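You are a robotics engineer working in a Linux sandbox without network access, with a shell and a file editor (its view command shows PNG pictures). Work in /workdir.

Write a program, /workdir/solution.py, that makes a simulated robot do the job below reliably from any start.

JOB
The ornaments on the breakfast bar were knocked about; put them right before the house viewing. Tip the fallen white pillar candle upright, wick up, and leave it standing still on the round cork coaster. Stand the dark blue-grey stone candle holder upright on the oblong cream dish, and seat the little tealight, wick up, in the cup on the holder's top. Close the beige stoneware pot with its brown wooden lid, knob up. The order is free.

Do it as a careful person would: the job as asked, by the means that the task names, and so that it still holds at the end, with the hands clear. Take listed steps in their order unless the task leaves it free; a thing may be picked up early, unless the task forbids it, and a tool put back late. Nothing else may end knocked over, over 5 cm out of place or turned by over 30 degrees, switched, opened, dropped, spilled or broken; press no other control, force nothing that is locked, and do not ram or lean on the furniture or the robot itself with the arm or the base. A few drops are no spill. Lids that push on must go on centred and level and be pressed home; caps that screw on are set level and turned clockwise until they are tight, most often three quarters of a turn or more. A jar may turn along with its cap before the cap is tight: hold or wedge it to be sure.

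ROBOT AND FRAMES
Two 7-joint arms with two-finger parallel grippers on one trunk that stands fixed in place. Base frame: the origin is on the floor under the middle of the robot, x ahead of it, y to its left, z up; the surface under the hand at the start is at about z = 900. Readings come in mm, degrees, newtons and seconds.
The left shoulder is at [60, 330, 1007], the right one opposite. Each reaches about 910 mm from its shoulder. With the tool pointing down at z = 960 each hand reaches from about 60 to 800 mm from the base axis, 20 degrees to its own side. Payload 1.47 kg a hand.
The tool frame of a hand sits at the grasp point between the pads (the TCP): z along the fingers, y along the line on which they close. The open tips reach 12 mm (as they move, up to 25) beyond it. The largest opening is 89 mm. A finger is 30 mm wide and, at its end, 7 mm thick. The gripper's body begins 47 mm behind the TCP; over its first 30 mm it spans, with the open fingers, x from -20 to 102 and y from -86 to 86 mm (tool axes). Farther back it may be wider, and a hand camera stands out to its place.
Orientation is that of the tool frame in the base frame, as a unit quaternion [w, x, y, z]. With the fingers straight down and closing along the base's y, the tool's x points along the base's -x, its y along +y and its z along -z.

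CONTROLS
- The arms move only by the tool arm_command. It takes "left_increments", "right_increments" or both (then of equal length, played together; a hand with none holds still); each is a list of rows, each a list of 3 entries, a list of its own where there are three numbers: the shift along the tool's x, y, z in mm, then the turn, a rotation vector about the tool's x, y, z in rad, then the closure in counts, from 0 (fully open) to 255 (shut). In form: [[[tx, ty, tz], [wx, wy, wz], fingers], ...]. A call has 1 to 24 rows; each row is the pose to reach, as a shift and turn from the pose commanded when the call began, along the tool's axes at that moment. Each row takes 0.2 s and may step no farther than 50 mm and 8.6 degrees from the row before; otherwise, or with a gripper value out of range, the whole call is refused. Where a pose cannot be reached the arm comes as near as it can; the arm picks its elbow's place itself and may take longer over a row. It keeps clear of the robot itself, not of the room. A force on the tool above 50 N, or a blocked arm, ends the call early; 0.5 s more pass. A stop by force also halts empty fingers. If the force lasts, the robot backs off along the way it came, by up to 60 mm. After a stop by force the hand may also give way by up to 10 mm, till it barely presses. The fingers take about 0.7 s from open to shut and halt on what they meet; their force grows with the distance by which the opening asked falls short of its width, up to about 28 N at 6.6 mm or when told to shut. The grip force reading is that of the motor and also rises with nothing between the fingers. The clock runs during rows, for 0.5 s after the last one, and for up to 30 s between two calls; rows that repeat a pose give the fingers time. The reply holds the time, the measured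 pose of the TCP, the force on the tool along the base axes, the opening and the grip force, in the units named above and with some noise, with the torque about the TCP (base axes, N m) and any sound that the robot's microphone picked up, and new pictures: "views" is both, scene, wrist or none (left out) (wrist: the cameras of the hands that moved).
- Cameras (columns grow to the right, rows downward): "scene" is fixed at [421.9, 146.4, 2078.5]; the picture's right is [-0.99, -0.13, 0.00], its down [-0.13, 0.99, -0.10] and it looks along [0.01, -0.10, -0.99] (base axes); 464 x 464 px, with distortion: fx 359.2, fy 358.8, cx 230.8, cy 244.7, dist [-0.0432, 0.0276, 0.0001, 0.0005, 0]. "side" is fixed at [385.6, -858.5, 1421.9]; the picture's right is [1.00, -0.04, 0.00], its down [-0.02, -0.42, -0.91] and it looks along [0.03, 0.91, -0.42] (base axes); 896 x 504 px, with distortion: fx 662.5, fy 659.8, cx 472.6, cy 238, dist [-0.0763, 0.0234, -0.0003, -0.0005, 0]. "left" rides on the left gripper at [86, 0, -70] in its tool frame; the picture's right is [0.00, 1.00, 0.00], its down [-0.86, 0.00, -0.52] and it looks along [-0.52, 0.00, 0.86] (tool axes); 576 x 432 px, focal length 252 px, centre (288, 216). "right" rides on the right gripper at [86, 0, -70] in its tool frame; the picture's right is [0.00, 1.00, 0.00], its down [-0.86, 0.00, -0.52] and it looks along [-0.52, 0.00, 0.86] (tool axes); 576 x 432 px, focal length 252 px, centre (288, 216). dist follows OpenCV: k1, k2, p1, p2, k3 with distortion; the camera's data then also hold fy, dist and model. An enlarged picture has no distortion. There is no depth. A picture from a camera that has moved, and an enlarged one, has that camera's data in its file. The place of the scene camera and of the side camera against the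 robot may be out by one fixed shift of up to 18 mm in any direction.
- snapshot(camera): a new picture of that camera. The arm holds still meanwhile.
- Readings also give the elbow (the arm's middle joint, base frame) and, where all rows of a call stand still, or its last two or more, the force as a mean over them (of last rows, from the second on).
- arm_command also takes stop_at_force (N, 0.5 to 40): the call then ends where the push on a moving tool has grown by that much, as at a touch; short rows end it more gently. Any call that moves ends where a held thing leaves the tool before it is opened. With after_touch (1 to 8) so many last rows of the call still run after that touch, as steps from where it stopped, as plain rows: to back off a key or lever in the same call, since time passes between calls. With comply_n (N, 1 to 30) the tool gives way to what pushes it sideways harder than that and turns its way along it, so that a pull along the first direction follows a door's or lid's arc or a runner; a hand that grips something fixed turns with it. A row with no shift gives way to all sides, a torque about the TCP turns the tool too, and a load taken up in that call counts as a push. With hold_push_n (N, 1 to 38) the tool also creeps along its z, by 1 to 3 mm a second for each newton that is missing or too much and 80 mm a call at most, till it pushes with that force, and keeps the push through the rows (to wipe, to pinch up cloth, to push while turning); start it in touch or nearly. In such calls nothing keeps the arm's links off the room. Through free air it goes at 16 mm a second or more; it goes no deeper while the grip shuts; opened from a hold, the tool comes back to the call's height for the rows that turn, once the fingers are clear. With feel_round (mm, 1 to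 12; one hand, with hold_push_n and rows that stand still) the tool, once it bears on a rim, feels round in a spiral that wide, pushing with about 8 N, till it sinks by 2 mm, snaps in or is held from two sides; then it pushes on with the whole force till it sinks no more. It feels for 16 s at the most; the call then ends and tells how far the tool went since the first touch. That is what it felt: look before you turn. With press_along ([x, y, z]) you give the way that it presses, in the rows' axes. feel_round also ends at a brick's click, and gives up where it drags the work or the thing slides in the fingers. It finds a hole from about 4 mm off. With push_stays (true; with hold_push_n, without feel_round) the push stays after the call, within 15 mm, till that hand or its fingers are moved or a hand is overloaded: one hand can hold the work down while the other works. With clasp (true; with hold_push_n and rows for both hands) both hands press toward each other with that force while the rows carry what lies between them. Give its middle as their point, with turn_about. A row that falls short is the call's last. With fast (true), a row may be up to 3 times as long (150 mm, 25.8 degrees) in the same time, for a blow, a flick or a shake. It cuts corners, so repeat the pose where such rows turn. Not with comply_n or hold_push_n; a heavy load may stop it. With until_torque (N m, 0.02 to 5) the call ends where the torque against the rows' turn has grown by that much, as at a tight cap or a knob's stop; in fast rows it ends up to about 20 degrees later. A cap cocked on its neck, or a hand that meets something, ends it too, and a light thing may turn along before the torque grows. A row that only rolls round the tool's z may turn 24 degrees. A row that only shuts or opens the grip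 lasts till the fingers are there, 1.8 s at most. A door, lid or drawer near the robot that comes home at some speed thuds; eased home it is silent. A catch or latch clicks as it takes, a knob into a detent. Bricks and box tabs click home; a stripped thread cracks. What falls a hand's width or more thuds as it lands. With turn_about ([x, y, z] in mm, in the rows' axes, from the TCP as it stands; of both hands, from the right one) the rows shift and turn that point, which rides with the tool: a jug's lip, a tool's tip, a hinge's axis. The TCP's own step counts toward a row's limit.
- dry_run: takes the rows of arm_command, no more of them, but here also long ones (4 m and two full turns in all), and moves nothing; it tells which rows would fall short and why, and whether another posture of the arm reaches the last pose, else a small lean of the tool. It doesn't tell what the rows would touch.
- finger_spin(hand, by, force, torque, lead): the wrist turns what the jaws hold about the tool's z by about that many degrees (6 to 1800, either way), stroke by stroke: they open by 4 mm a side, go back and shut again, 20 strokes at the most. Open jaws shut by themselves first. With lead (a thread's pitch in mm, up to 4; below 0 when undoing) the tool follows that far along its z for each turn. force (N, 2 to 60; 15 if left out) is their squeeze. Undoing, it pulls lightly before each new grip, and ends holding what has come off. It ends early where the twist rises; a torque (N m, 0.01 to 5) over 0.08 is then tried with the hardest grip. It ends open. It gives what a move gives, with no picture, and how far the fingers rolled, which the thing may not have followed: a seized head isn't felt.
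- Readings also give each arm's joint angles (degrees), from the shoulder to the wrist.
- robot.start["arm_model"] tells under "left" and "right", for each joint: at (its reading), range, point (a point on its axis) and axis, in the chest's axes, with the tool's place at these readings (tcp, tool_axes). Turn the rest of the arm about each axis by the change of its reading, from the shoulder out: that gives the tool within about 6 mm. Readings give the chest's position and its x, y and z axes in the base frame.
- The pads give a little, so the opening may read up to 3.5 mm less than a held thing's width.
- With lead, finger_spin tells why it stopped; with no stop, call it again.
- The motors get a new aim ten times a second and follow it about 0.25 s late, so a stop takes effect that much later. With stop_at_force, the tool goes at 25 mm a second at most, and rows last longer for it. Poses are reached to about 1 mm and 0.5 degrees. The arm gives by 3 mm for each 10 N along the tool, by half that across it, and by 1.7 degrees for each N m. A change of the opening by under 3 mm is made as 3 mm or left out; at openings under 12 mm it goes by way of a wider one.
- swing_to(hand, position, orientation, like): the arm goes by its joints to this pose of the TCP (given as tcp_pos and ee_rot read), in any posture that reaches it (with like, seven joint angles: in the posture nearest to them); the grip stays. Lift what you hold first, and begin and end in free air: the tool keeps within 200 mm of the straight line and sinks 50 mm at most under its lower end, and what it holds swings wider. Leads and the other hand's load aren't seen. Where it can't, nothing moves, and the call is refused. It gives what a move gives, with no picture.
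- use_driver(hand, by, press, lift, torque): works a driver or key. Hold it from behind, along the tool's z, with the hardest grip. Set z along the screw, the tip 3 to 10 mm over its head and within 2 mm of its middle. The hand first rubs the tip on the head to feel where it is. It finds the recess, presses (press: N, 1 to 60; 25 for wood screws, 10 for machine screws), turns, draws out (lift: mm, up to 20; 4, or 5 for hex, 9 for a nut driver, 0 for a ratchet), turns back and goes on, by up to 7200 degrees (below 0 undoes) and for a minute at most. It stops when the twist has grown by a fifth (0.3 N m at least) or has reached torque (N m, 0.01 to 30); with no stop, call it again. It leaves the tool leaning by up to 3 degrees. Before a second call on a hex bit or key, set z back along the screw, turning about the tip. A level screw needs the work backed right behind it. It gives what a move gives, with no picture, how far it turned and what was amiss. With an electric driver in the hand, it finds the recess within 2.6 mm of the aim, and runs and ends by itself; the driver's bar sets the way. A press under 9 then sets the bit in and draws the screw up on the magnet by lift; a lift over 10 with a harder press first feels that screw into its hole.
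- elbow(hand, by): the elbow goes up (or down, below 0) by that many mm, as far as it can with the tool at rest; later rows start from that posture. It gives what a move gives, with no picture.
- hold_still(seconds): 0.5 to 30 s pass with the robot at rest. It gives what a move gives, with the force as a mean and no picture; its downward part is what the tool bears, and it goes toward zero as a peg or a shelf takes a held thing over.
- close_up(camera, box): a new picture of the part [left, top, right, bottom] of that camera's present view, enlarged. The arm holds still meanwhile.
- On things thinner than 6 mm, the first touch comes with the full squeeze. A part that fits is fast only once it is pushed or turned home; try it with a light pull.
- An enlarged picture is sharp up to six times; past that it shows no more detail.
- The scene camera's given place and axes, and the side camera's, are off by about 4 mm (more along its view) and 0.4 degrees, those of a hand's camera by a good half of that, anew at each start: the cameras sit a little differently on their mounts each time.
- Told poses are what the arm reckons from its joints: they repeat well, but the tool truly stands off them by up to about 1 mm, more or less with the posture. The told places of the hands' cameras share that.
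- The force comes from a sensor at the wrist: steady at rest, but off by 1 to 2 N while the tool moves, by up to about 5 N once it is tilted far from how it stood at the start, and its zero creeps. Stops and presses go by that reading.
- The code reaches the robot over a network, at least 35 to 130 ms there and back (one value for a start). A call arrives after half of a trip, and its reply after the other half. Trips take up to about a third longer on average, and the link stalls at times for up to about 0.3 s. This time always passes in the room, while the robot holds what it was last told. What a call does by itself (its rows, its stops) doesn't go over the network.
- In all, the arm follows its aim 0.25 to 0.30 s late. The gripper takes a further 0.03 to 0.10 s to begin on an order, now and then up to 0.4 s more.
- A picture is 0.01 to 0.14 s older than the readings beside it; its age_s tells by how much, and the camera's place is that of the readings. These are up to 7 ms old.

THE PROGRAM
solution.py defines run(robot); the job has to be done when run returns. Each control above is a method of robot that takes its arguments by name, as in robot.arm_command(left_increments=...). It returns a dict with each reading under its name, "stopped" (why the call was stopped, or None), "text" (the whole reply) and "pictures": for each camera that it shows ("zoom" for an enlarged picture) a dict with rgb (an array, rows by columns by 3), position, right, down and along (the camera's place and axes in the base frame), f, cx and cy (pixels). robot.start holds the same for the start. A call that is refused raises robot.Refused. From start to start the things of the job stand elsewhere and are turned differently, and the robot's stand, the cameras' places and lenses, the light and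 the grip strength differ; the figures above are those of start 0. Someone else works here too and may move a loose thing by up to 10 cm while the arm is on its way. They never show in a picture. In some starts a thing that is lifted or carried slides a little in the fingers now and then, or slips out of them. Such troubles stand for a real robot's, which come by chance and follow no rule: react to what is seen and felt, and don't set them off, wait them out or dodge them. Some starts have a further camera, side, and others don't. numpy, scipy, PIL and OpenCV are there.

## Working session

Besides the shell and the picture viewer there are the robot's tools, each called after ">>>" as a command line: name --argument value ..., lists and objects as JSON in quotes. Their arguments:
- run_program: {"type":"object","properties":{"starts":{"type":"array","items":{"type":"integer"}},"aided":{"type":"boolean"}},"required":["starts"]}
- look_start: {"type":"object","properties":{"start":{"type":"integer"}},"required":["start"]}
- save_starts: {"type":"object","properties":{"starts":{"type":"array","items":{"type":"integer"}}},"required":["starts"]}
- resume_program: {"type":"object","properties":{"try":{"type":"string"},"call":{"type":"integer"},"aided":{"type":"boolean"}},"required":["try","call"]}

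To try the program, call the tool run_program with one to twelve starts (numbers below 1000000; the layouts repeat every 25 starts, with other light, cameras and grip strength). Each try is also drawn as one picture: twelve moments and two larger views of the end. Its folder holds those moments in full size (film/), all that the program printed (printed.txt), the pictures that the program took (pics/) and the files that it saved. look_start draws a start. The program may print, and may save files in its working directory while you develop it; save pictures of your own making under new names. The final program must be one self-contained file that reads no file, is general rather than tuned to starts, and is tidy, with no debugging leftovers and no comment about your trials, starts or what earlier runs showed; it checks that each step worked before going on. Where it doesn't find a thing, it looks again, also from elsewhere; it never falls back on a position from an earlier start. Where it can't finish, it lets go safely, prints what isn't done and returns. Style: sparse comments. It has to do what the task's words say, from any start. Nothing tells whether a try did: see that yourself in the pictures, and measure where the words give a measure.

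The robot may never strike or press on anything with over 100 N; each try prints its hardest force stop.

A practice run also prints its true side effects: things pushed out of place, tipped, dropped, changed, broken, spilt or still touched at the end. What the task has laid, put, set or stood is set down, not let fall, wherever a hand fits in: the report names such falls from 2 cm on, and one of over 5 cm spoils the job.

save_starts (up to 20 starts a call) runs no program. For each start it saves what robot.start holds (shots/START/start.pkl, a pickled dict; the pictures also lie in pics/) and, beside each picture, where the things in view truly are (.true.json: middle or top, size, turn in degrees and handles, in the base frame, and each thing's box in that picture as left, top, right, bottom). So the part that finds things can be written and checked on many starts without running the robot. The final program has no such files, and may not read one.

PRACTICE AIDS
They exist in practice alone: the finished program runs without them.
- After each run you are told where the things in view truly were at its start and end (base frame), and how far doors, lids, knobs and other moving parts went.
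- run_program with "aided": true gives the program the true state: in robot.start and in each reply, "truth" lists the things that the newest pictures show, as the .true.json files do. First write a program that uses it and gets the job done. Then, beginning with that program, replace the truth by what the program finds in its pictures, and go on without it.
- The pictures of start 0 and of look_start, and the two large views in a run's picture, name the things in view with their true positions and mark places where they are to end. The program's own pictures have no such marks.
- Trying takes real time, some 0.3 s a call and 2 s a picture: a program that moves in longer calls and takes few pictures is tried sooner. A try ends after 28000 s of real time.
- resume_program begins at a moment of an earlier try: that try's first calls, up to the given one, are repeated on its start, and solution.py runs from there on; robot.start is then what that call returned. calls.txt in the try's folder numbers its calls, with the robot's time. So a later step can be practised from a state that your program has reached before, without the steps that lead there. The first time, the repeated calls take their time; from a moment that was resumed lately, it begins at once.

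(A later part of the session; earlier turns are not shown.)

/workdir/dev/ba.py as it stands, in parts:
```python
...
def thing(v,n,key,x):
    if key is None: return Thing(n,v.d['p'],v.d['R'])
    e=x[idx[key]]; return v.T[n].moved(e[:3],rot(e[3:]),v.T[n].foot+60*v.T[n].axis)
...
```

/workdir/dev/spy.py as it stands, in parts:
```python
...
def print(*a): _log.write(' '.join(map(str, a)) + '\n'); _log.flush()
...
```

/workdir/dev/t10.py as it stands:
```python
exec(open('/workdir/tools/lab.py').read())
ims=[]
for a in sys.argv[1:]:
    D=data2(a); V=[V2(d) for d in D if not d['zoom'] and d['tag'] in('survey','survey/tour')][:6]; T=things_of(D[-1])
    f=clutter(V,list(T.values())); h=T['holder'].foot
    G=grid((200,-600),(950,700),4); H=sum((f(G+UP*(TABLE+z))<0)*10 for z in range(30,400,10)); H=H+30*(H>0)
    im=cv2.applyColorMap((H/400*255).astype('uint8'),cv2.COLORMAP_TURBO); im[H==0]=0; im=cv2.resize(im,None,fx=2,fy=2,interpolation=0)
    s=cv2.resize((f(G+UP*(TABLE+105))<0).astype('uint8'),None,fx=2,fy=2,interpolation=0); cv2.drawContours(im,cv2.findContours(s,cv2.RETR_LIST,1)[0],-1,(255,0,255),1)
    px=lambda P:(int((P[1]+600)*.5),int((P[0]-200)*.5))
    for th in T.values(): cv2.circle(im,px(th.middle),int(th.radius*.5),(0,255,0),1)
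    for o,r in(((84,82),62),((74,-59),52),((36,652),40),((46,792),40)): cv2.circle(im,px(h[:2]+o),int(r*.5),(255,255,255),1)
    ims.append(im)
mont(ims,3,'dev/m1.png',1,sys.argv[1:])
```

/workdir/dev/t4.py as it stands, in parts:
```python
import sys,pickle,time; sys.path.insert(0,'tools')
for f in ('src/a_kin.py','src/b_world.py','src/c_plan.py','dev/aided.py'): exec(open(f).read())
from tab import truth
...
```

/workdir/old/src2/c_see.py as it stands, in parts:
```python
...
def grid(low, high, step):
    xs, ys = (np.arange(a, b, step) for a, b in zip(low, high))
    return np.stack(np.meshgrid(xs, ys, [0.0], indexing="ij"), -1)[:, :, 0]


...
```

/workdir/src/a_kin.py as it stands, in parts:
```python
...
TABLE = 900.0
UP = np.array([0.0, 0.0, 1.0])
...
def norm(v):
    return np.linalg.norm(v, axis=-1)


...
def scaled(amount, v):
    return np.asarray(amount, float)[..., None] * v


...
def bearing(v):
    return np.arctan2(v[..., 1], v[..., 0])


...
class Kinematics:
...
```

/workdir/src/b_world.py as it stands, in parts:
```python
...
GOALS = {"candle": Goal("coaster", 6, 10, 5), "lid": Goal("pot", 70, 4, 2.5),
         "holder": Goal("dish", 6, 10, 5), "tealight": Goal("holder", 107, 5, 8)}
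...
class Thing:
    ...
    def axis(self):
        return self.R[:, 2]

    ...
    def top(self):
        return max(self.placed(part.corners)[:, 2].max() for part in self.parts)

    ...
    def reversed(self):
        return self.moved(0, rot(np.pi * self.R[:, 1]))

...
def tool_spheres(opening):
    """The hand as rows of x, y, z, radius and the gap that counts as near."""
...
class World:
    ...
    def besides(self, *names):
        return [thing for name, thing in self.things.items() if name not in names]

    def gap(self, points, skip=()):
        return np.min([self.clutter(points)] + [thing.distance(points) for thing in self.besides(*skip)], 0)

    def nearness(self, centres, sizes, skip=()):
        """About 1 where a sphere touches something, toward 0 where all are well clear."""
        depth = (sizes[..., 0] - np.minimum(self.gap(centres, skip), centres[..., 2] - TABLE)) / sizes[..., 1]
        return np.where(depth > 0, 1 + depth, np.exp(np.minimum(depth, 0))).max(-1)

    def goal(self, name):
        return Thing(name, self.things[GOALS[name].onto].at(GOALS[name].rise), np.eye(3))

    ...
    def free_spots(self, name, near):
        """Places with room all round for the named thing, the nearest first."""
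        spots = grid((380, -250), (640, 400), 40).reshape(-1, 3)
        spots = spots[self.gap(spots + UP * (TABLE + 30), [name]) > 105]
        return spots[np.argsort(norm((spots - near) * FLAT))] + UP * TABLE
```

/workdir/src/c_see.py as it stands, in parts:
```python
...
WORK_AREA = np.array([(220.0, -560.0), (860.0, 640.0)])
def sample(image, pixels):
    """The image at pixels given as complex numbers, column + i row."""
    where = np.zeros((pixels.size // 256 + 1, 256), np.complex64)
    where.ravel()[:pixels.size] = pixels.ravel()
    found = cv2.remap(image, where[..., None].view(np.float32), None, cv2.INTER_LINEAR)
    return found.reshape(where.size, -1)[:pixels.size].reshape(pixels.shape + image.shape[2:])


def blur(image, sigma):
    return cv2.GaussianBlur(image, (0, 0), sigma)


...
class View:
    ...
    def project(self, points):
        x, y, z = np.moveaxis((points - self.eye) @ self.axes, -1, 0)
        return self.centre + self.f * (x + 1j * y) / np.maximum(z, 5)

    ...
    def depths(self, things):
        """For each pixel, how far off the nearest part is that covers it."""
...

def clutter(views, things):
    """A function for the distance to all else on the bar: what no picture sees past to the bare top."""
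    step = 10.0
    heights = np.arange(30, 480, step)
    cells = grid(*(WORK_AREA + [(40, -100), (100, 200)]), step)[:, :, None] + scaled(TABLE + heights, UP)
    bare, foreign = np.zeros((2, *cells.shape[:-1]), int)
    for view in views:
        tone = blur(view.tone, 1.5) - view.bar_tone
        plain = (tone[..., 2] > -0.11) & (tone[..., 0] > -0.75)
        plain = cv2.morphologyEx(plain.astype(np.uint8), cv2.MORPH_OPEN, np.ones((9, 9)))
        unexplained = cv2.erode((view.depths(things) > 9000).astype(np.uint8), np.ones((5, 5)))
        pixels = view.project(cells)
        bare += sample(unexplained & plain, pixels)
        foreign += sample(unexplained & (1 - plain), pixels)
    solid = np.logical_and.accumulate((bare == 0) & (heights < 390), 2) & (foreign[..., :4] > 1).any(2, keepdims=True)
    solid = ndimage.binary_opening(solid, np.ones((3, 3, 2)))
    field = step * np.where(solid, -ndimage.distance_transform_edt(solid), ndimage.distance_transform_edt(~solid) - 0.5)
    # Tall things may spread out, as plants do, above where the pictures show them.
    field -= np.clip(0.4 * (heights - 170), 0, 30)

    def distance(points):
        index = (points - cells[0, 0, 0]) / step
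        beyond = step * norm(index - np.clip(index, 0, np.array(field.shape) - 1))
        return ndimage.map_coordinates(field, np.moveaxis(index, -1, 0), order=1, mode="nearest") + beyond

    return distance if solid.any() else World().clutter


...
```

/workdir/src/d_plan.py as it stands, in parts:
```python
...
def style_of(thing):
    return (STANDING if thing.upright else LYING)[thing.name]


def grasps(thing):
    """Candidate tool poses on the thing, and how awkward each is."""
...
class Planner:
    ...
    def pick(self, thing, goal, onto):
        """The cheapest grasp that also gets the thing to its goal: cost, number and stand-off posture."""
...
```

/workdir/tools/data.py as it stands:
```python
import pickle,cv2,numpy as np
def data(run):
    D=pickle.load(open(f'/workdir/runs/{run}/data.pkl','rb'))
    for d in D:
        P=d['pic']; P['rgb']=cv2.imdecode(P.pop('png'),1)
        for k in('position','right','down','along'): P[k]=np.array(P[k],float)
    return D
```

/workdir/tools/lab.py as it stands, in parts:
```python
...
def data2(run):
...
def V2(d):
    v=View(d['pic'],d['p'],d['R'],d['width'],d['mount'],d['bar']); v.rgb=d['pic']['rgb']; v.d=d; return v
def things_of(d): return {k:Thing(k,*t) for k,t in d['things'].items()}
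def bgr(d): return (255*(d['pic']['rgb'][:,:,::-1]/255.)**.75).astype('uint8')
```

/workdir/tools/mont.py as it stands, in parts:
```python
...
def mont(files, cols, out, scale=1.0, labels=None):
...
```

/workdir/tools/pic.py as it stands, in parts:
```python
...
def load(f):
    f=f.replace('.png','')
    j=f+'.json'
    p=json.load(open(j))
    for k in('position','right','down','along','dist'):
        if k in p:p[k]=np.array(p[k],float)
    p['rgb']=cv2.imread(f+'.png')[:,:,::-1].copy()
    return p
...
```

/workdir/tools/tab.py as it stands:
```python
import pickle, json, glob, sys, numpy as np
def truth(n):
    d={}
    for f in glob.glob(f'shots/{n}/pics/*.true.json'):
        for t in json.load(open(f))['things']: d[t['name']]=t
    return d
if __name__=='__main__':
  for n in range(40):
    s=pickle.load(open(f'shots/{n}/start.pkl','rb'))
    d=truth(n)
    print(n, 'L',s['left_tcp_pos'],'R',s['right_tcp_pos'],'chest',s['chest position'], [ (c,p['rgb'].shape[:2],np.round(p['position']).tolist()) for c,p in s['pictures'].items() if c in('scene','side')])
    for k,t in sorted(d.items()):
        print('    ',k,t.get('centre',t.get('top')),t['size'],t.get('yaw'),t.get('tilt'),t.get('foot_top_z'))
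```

View /workdir/dev/m1.png

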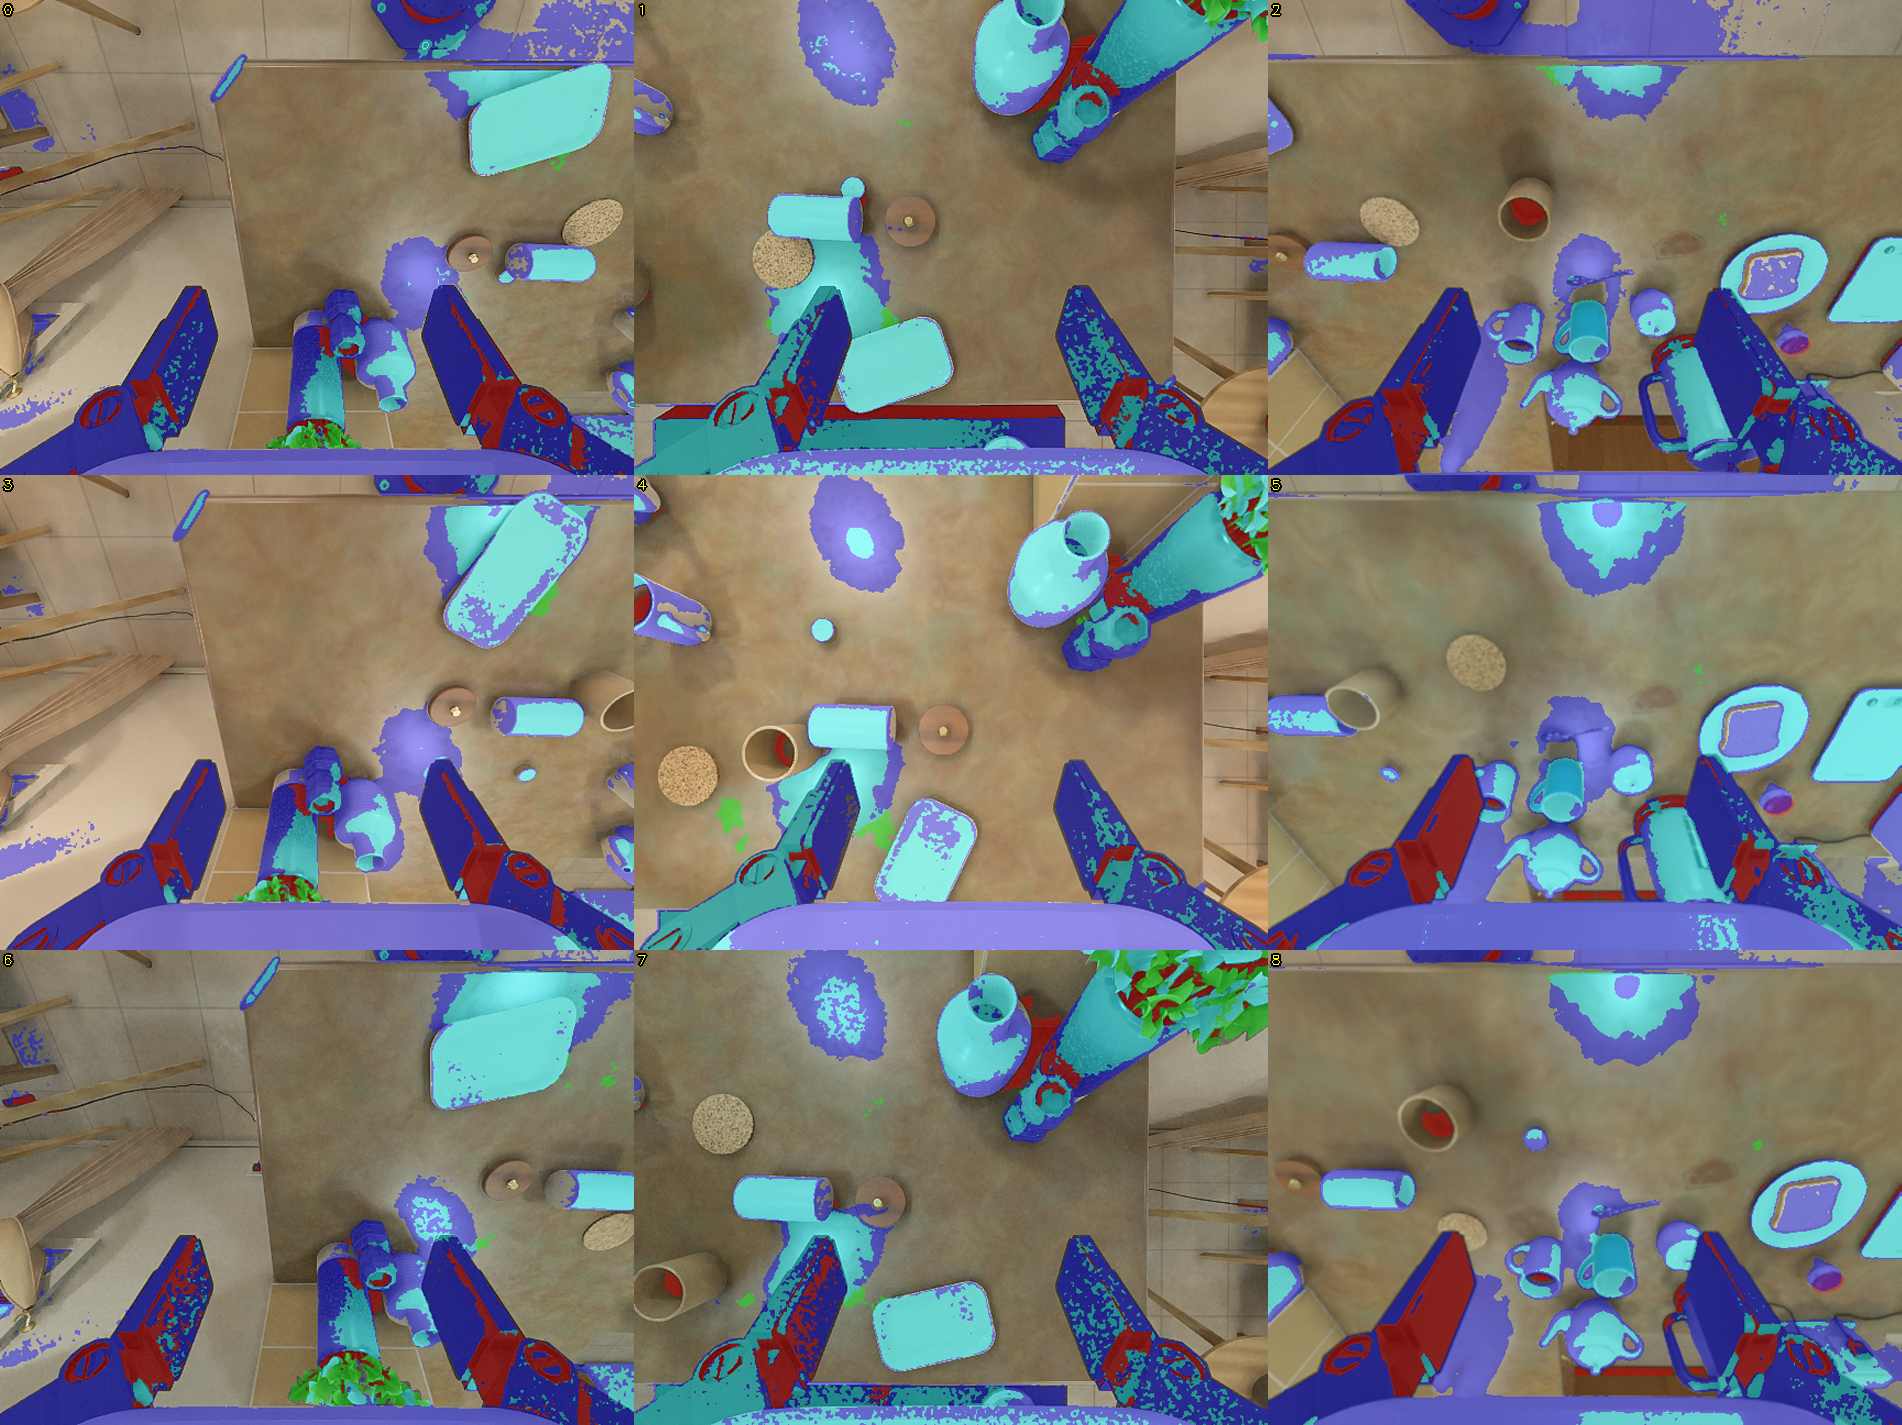

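```bash
cd /workdir && export OMP_NUM_THREADS=1 && python - <<'EOF'
s=open('src/c_see.py').read()
a=s.index('def clutter'); b=s.index('    def distance(points):')
s=s[:a]+'''def clutter(views, things):
    """A function for the distance to all else on the bar: what no picture sees past to the bare top."""
    step = 10.0
    heights = np.arange(45, 480, step)
    cells = grid(*(WORK_AREA + [(90, -100), (100, 200)]), step)[:, :, None] + scaled(TABLE + heights, UP)
    bare, foreign = np.zeros((2, *cells.shape[:-1]), int)
    for view in views:
        plain = (blur(view.tone, 1.5) - view.bar_tone > (-0.75, -0.11, -0.10)).all(-1).astype(np.uint8)
        plain = cv2.dilate(cv2.erode(plain, np.ones((9, 9))), np.ones((5, 5)))
        unexplained = cv2.erode((view.depths(things) > 9000).astype(np.uint8), np.ones((5, 5)))
        pixels = view.project(cells)
        bare += sample(unexplained & plain, pixels)
        foreign += sample(unexplained & (1 - plain), pixels)
    solid = (bare == 0) & (heights < 400) & np.all([thing.distance(cells) > 14 for thing in things], 0)
    footing = ndimage.binary_opening((solid & (foreign > 1))[..., :4].sum(2) > 1, np.ones((3, 3)))
    reach = ndimage.distance_transform_edt(~footing)[..., None] * step < 15 + 0.15 * heights
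    solid = ndimage.binary_opening(solid & reach, np.ones((2, 2, 2)))
    solid = ndimage.binary_propagation(footing[..., None] & solid & (heights < 80), mask=solid)
    field = step * np.where(solid, -ndimage.distance_transform_edt(solid), ndimage.distance_transform_edt(~solid) - 0.5)

'''+s[b:]
open('src/c_see.py','w').write(s)
EOF
sed -i 's/H=sum((f(G+UP\*(TABLE+z))<0)\*10 for z in range(30,400,10)); H=H+30\*(H>0)/H=np.max([(f(G+UP*(TABLE+z))<0)*z for z in range(45,410,10)],0)/' dev/t10.py; time python dev/t10.py $(cd runs; ls -d 013_*)
```

```text
real	0m11.147s
user	0m10.973s
sys	0m0.289s
```

View /workdir/dev/m1.png

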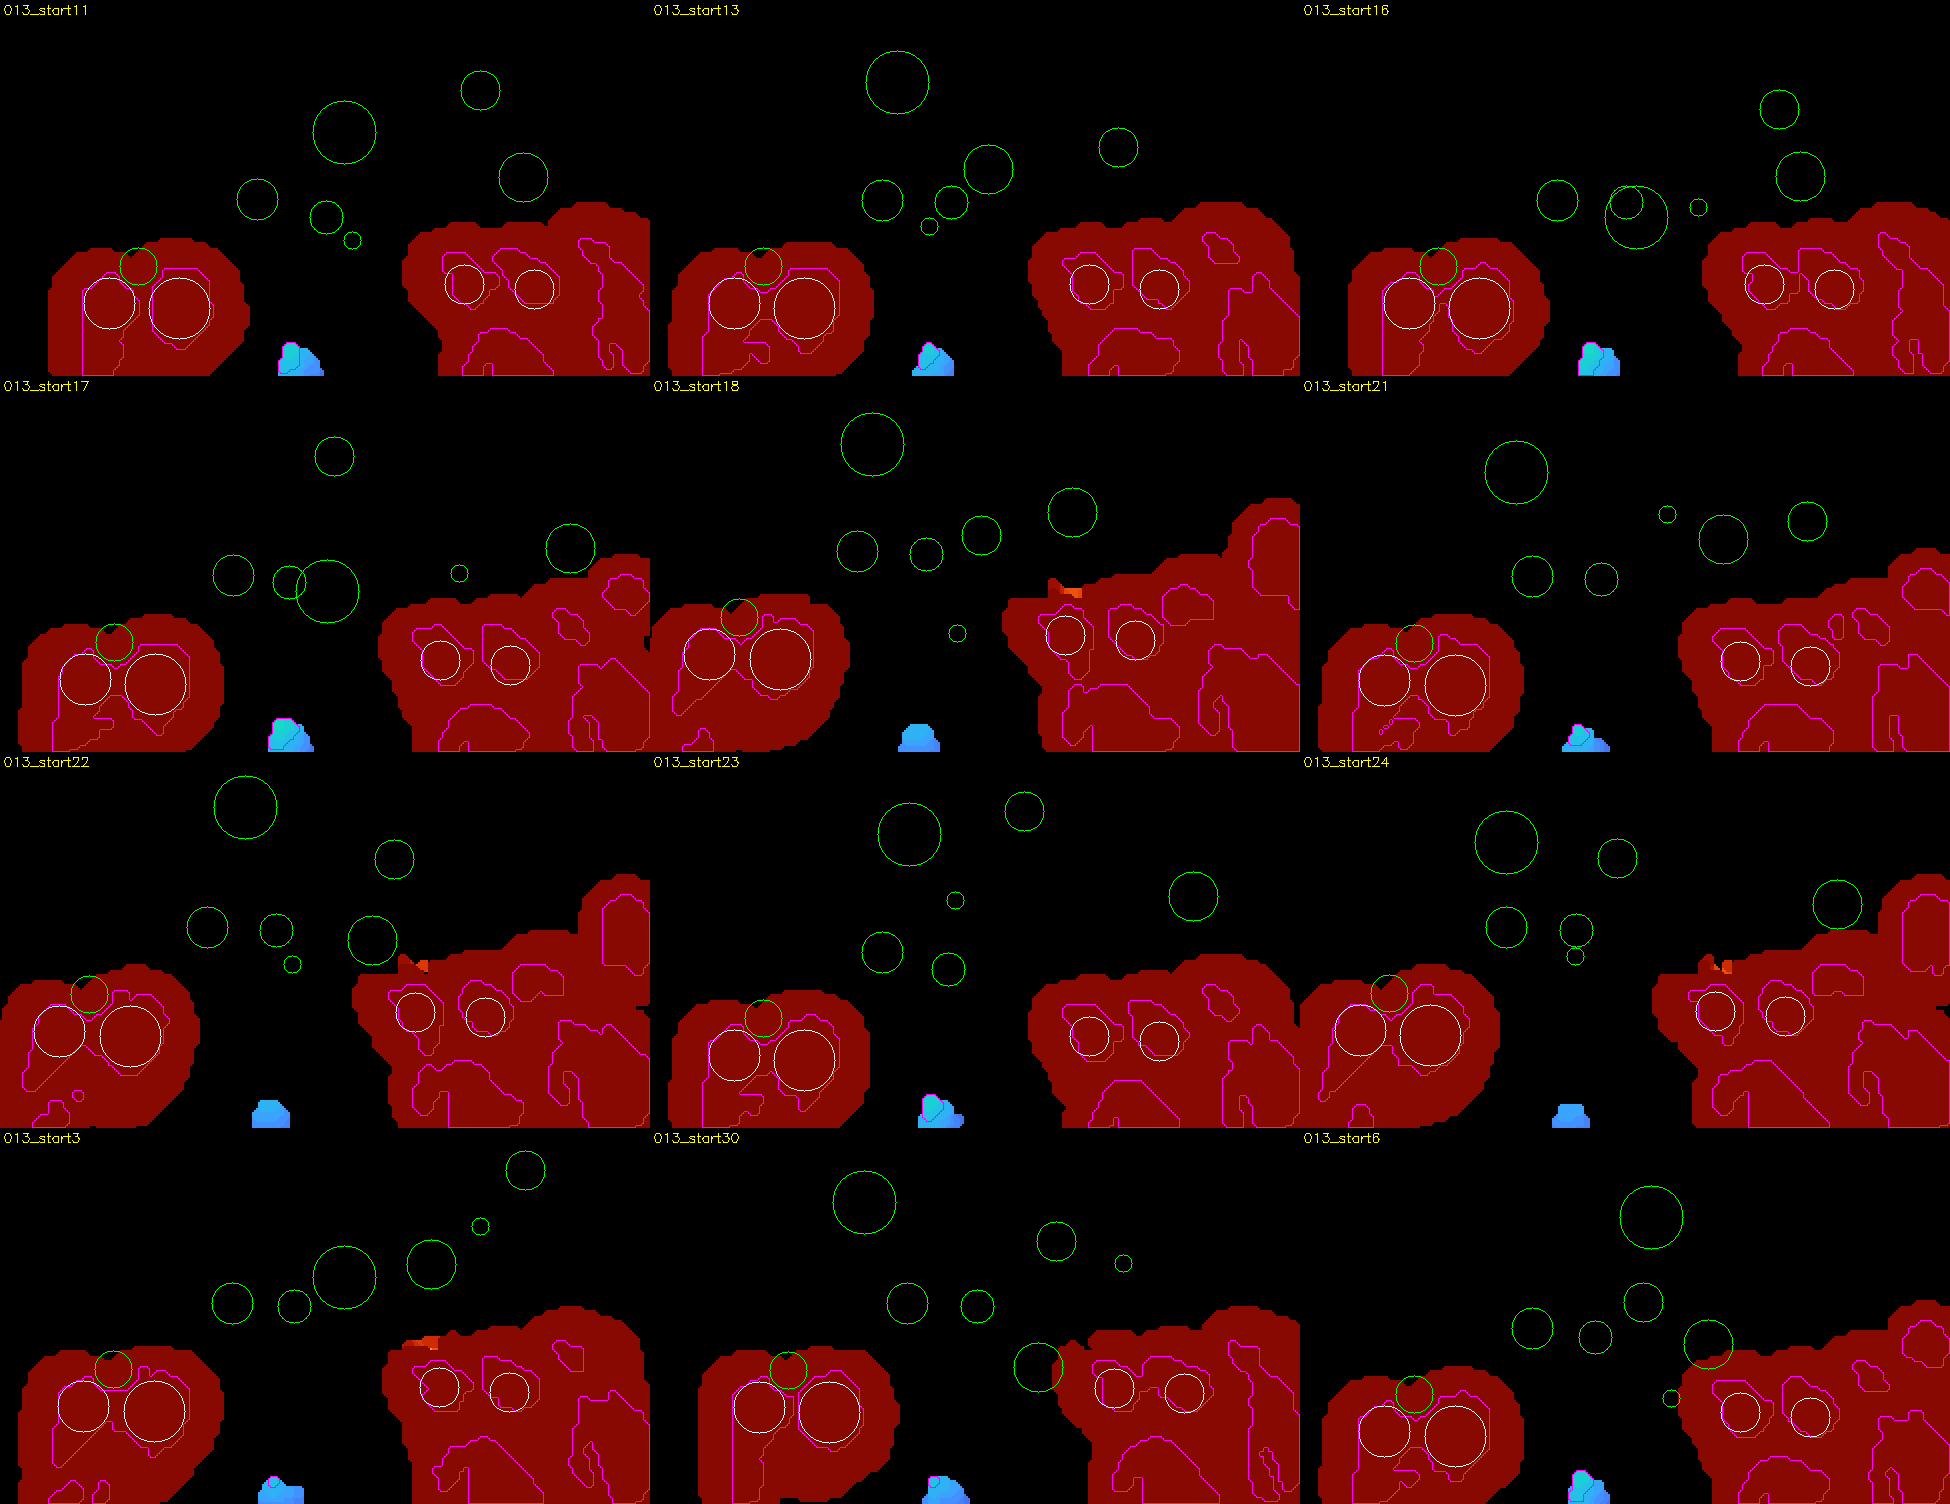

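```bash
cd /workdir && export OMP_NUM_THREADS=1 && python - <<'EOF'
s=open('src/c_see.py').read()
a=s.index('    solid = (bare == 0)'); b=s.index('    field = step')
s=s[:a]+'''    solid = (bare == 0) & (heights < 390) & np.all([thing.distance(cells) > 14 for thing in things], 0)
    layer = ndimage.binary_opening((solid & (foreign > 1))[..., :4].sum(2) > 1, np.ones((3, 3)))
    beside = ndimage.distance_transform_edt(~layer) * step
    for level, height in enumerate(heights):
        spread = ndimage.binary_dilation(layer) & (beside < 12 + 0.1 * height) & (foreign[..., level] > 0)
        layer = solid[..., level] = ndimage.binary_opening(solid[..., level] & (layer | spread), np.ones((2, 2)))
'''+s[b:]
open('src/c_see.py','w').write(s)
EOF
python dev/t10.py 013_start11 013_start13 013_start18 013_start22 013_start30 013_start6
```

```text
(no output)
```

View /workdir/dev/m1.png

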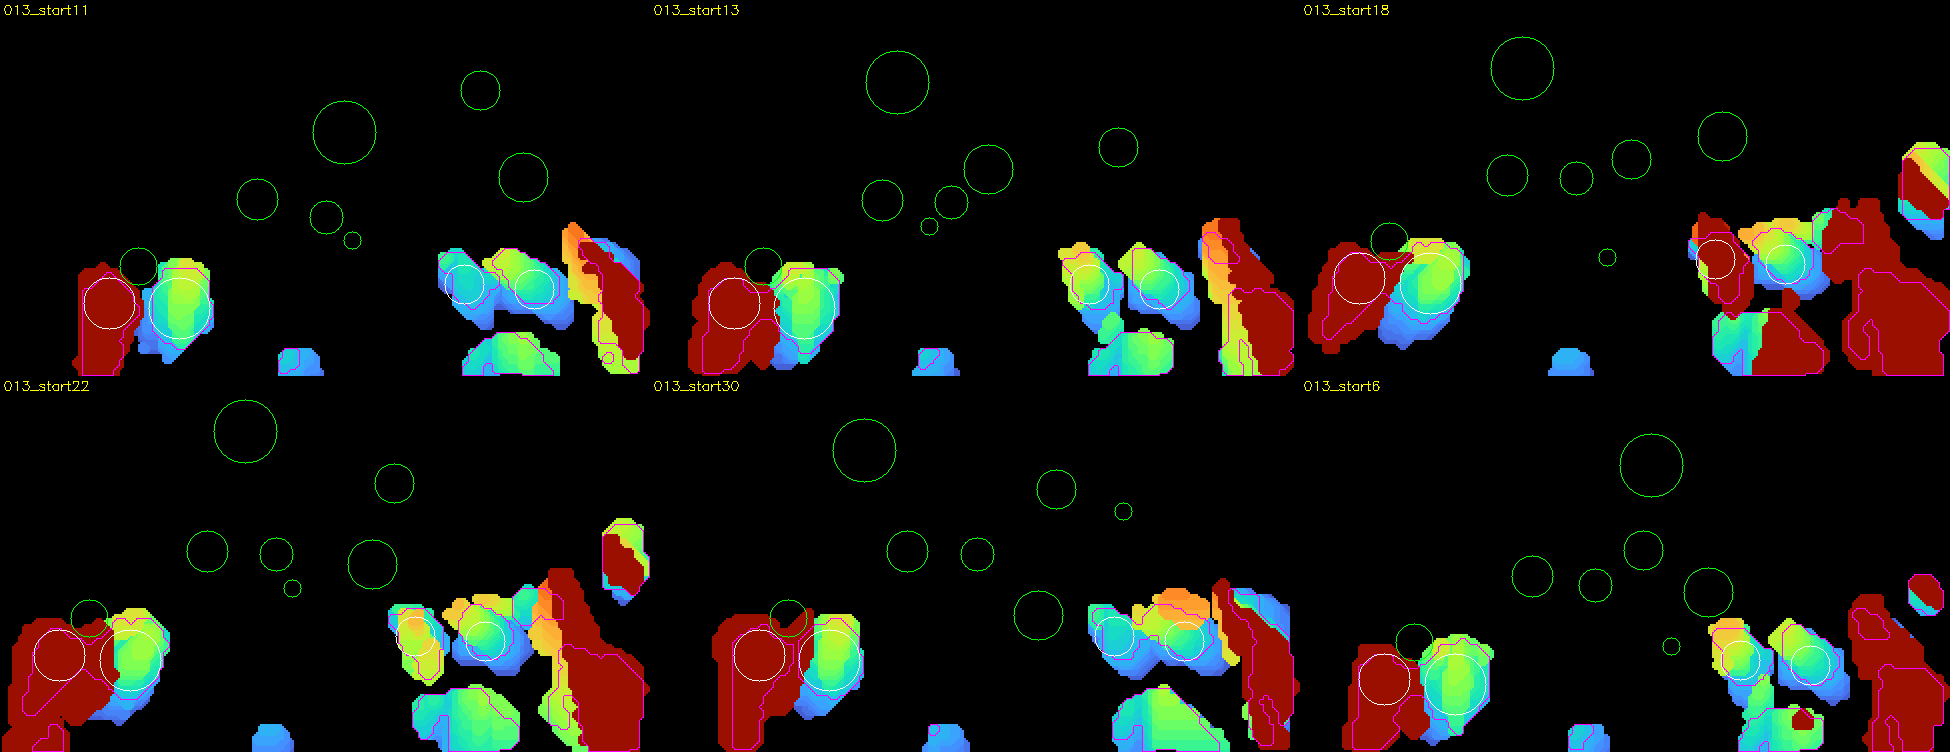

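```bash
cd /workdir && export OMP_NUM_THREADS=1 && python - <<'EOF'
s=open('src/b_world.py').read()
a=s.index('    def gap('); b=s.index('    def goal(')
s=s[:a]+'''    def gap(self, points, skip=()):
        return np.min([points[..., 2] - TABLE] + [thing.distance(points) for thing in self.besides(*skip)], 0)

    def nearness(self, centres, sizes, skip=()):
        """About 1 where a sphere touches something, toward 0 where all are well clear."""
        radius, near = sizes[..., 0], sizes[..., 1]
        depth = np.maximum((radius - self.gap(centres, skip)) / near, (radius - self.clutter(centres) - 5) / np.maximum(near, 9))
        return np.where(depth > 0, 1 + depth, np.exp(np.minimum(depth, 0))).max(-1)

'''+s[b:]
s=s.replace('''        spots = spots[self.gap(spots + UP * (TABLE + 30), [name]) > 105]
''','''        probes = spots + UP * (TABLE + 45)
        spots = spots[np.min([self.clutter(probes)] + [thing.distance(probes) for thing in self.besides(name)], 0) > 110]
''')
open('src/b_world.py','w').write(s)
EOF
cat > dev/t16.py <<'EOF'
exec(open('/workdir/tools/lab.py').read())
s=pickle.load(open('shots/0/start.pkl','rb'))
def fake(h):
    L=[((84,82),63,0,130),((84,82),30,130,176),((74,-59),51,0,226),((66,-48),85,226,378),((36,652),42,0,95),((46,792),42,0,95)]
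    def f(P):
        g=[]
        for o,r,a,b in L:
            out=norm(P[...,:2]-h[:2]-o)-r; over=np.maximum(900+a-P[...,2],P[...,2]-900-b)
            g.append(np.hypot(np.maximum(out,0),np.maximum(over,0))+np.minimum(np.maximum(out,over),0))
        return np.min(g,0)
    return f
for a in sys.argv[1:]:
    D=data2(a); V=[V2(d) for d in D if not d['zoom'] and d['tag'] in('survey','survey/tour')][:6]; W=World(); W.things=things_of([d for d in D if 'wick' in d['tag']][0])
    W.clutter=clutter(V,W.besides()); F=fake(W.things['holder'].foot.copy()); P=[Planner(W,Kinematics(s['arm_model'][k],s['chest position'])) for k in('left','right')]; out=[]
    if W.things['candle'].axis[1]<0: W.things['candle']=W.things['candle'].reversed()
    for n in GOALS:
        th=W.things[n]; r=[(*p.pick(th,W.goal(n),GOALS[n].onto),k) for k,p in enumerate(P)]; c,i,q,k=min(r,key=lambda a:a[0])
        p,R,_=(x[i] for x in grasps(th)); S=tool_spheres(style_of(th).opening)
        gap=min((F(p-b*R[:,2]+S[:,:3]@R.T)-S[:,3]).min() for b in(0,20,40,70))
        out.append(f"{n[:3]} {'LR'[k]} {c:.1f} y{np.degrees(bearing(R[:,0])):.0f} t{np.degrees(np.arcsin(R[2,0])):.0f} gap {gap:.0f}"); W.things[n]=W.goal(n)
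    print(a[-7:],' | '.join(out))
EOF
python dev/t16.py $(cd runs; ls -d 013_*)
cat > dev/t17.py <<'EOF'
exec(open('/workdir/tools/lab.py').read())
ims=[]
for a in sys.argv[1:]:
    for d in data2(a):
        if d['zoom']: ims.append(bgr(d)[:,72:504])
mont(ims,8,'dev/m1.png',.5)
EOF
python dev/t17.py 013_start3 013_start6 013_start11 013_start16 013_start18 013_start24
```

```text
start11 can L 0.6 y-88 t32 gap 140 | lid L 1.4 y-45 t9 gap 106 | hol R 5.6 y-0 t65 gap 12 | tea L 0.4 y-30 t0 gap 130
start13 can L 0.6 y87 t-33 gap 122 | lid L 1.7 y-45 t9 gap 105 | hol R 7.4 y2 t65 gap 12 | tea R 0.4 y90 t0 gap 178
start16 can L 0.3 y-91 t37 gap 142 | lid L 1.4 y-45 t9 gap 106 | hol R 7.7 y-1 t65 gap 13 | tea L 0.8 y-30 t8 gap 100
start17 can L 0.5 y-91 t19 gap 193 | lid R 0.7 y90 t0 gap 155 | hol R 7.4 y0 t65 gap 12 | tea L 1.0 y75 t8 gap 67
start18 can L 1.4 y-92 t18 gap 174 | lid R 0.7 y75 t0 gap 147 | hol R 7.7 y-1 t65 gap 12 | tea R 1.7 y30 t16 gap 124
start21 can L 0.3 y88 t-32 gap 127 | lid L 1.7 y-45 t9 gap 105 | hol R 13.1 y1 t55 gap -7 | tea R 0.3 y-15 t0 gap 205
start22 can L 0.5 y-92 t31 gap 150 | lid R 0.9 y75 t0 gap 147 | hol R 8.1 y-1 t65 gap 12 | tea R 0.3 y-30 t0 gap 153
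start23 can L 0.5 y-92 t31 gap 138 | lid R 0.8 y90 t0 gap 154 | hol R 11.4 y-2 t65 gap 13 | tea R 0.3 y105 t0 gap 281
start24 can L 0.5 y-91 t31 gap 150 | lid R 0.7 y75 t0 gap 144 | hol R 10.2 y-1 t65 gap 12 | tea R 0.3 y90 t0 gap 159
_start3 can L 0.5 y-84 t25 gap 184 | lid L 1.5 y-60 t9 gap 113 | hol R 6.2 y1 t65 gap 12 | tea L 0.3 y45 t0 gap 206
start30 can L 0.5 y-92 t31 gap 148 | lid L 0.8 y-45 t0 gap 96 | hol R 5.1 y-1 t65 gap 12 | tea L 0.3 y-45 t0 gap 129
_start6 can L 1.4 y88 t-17 gap 149 | lid R 1.4 y15 t9 gap 140 | hol R 8.4 y1 t65 gap 12 | tea L 1.7 y30 t16 gap 56
```

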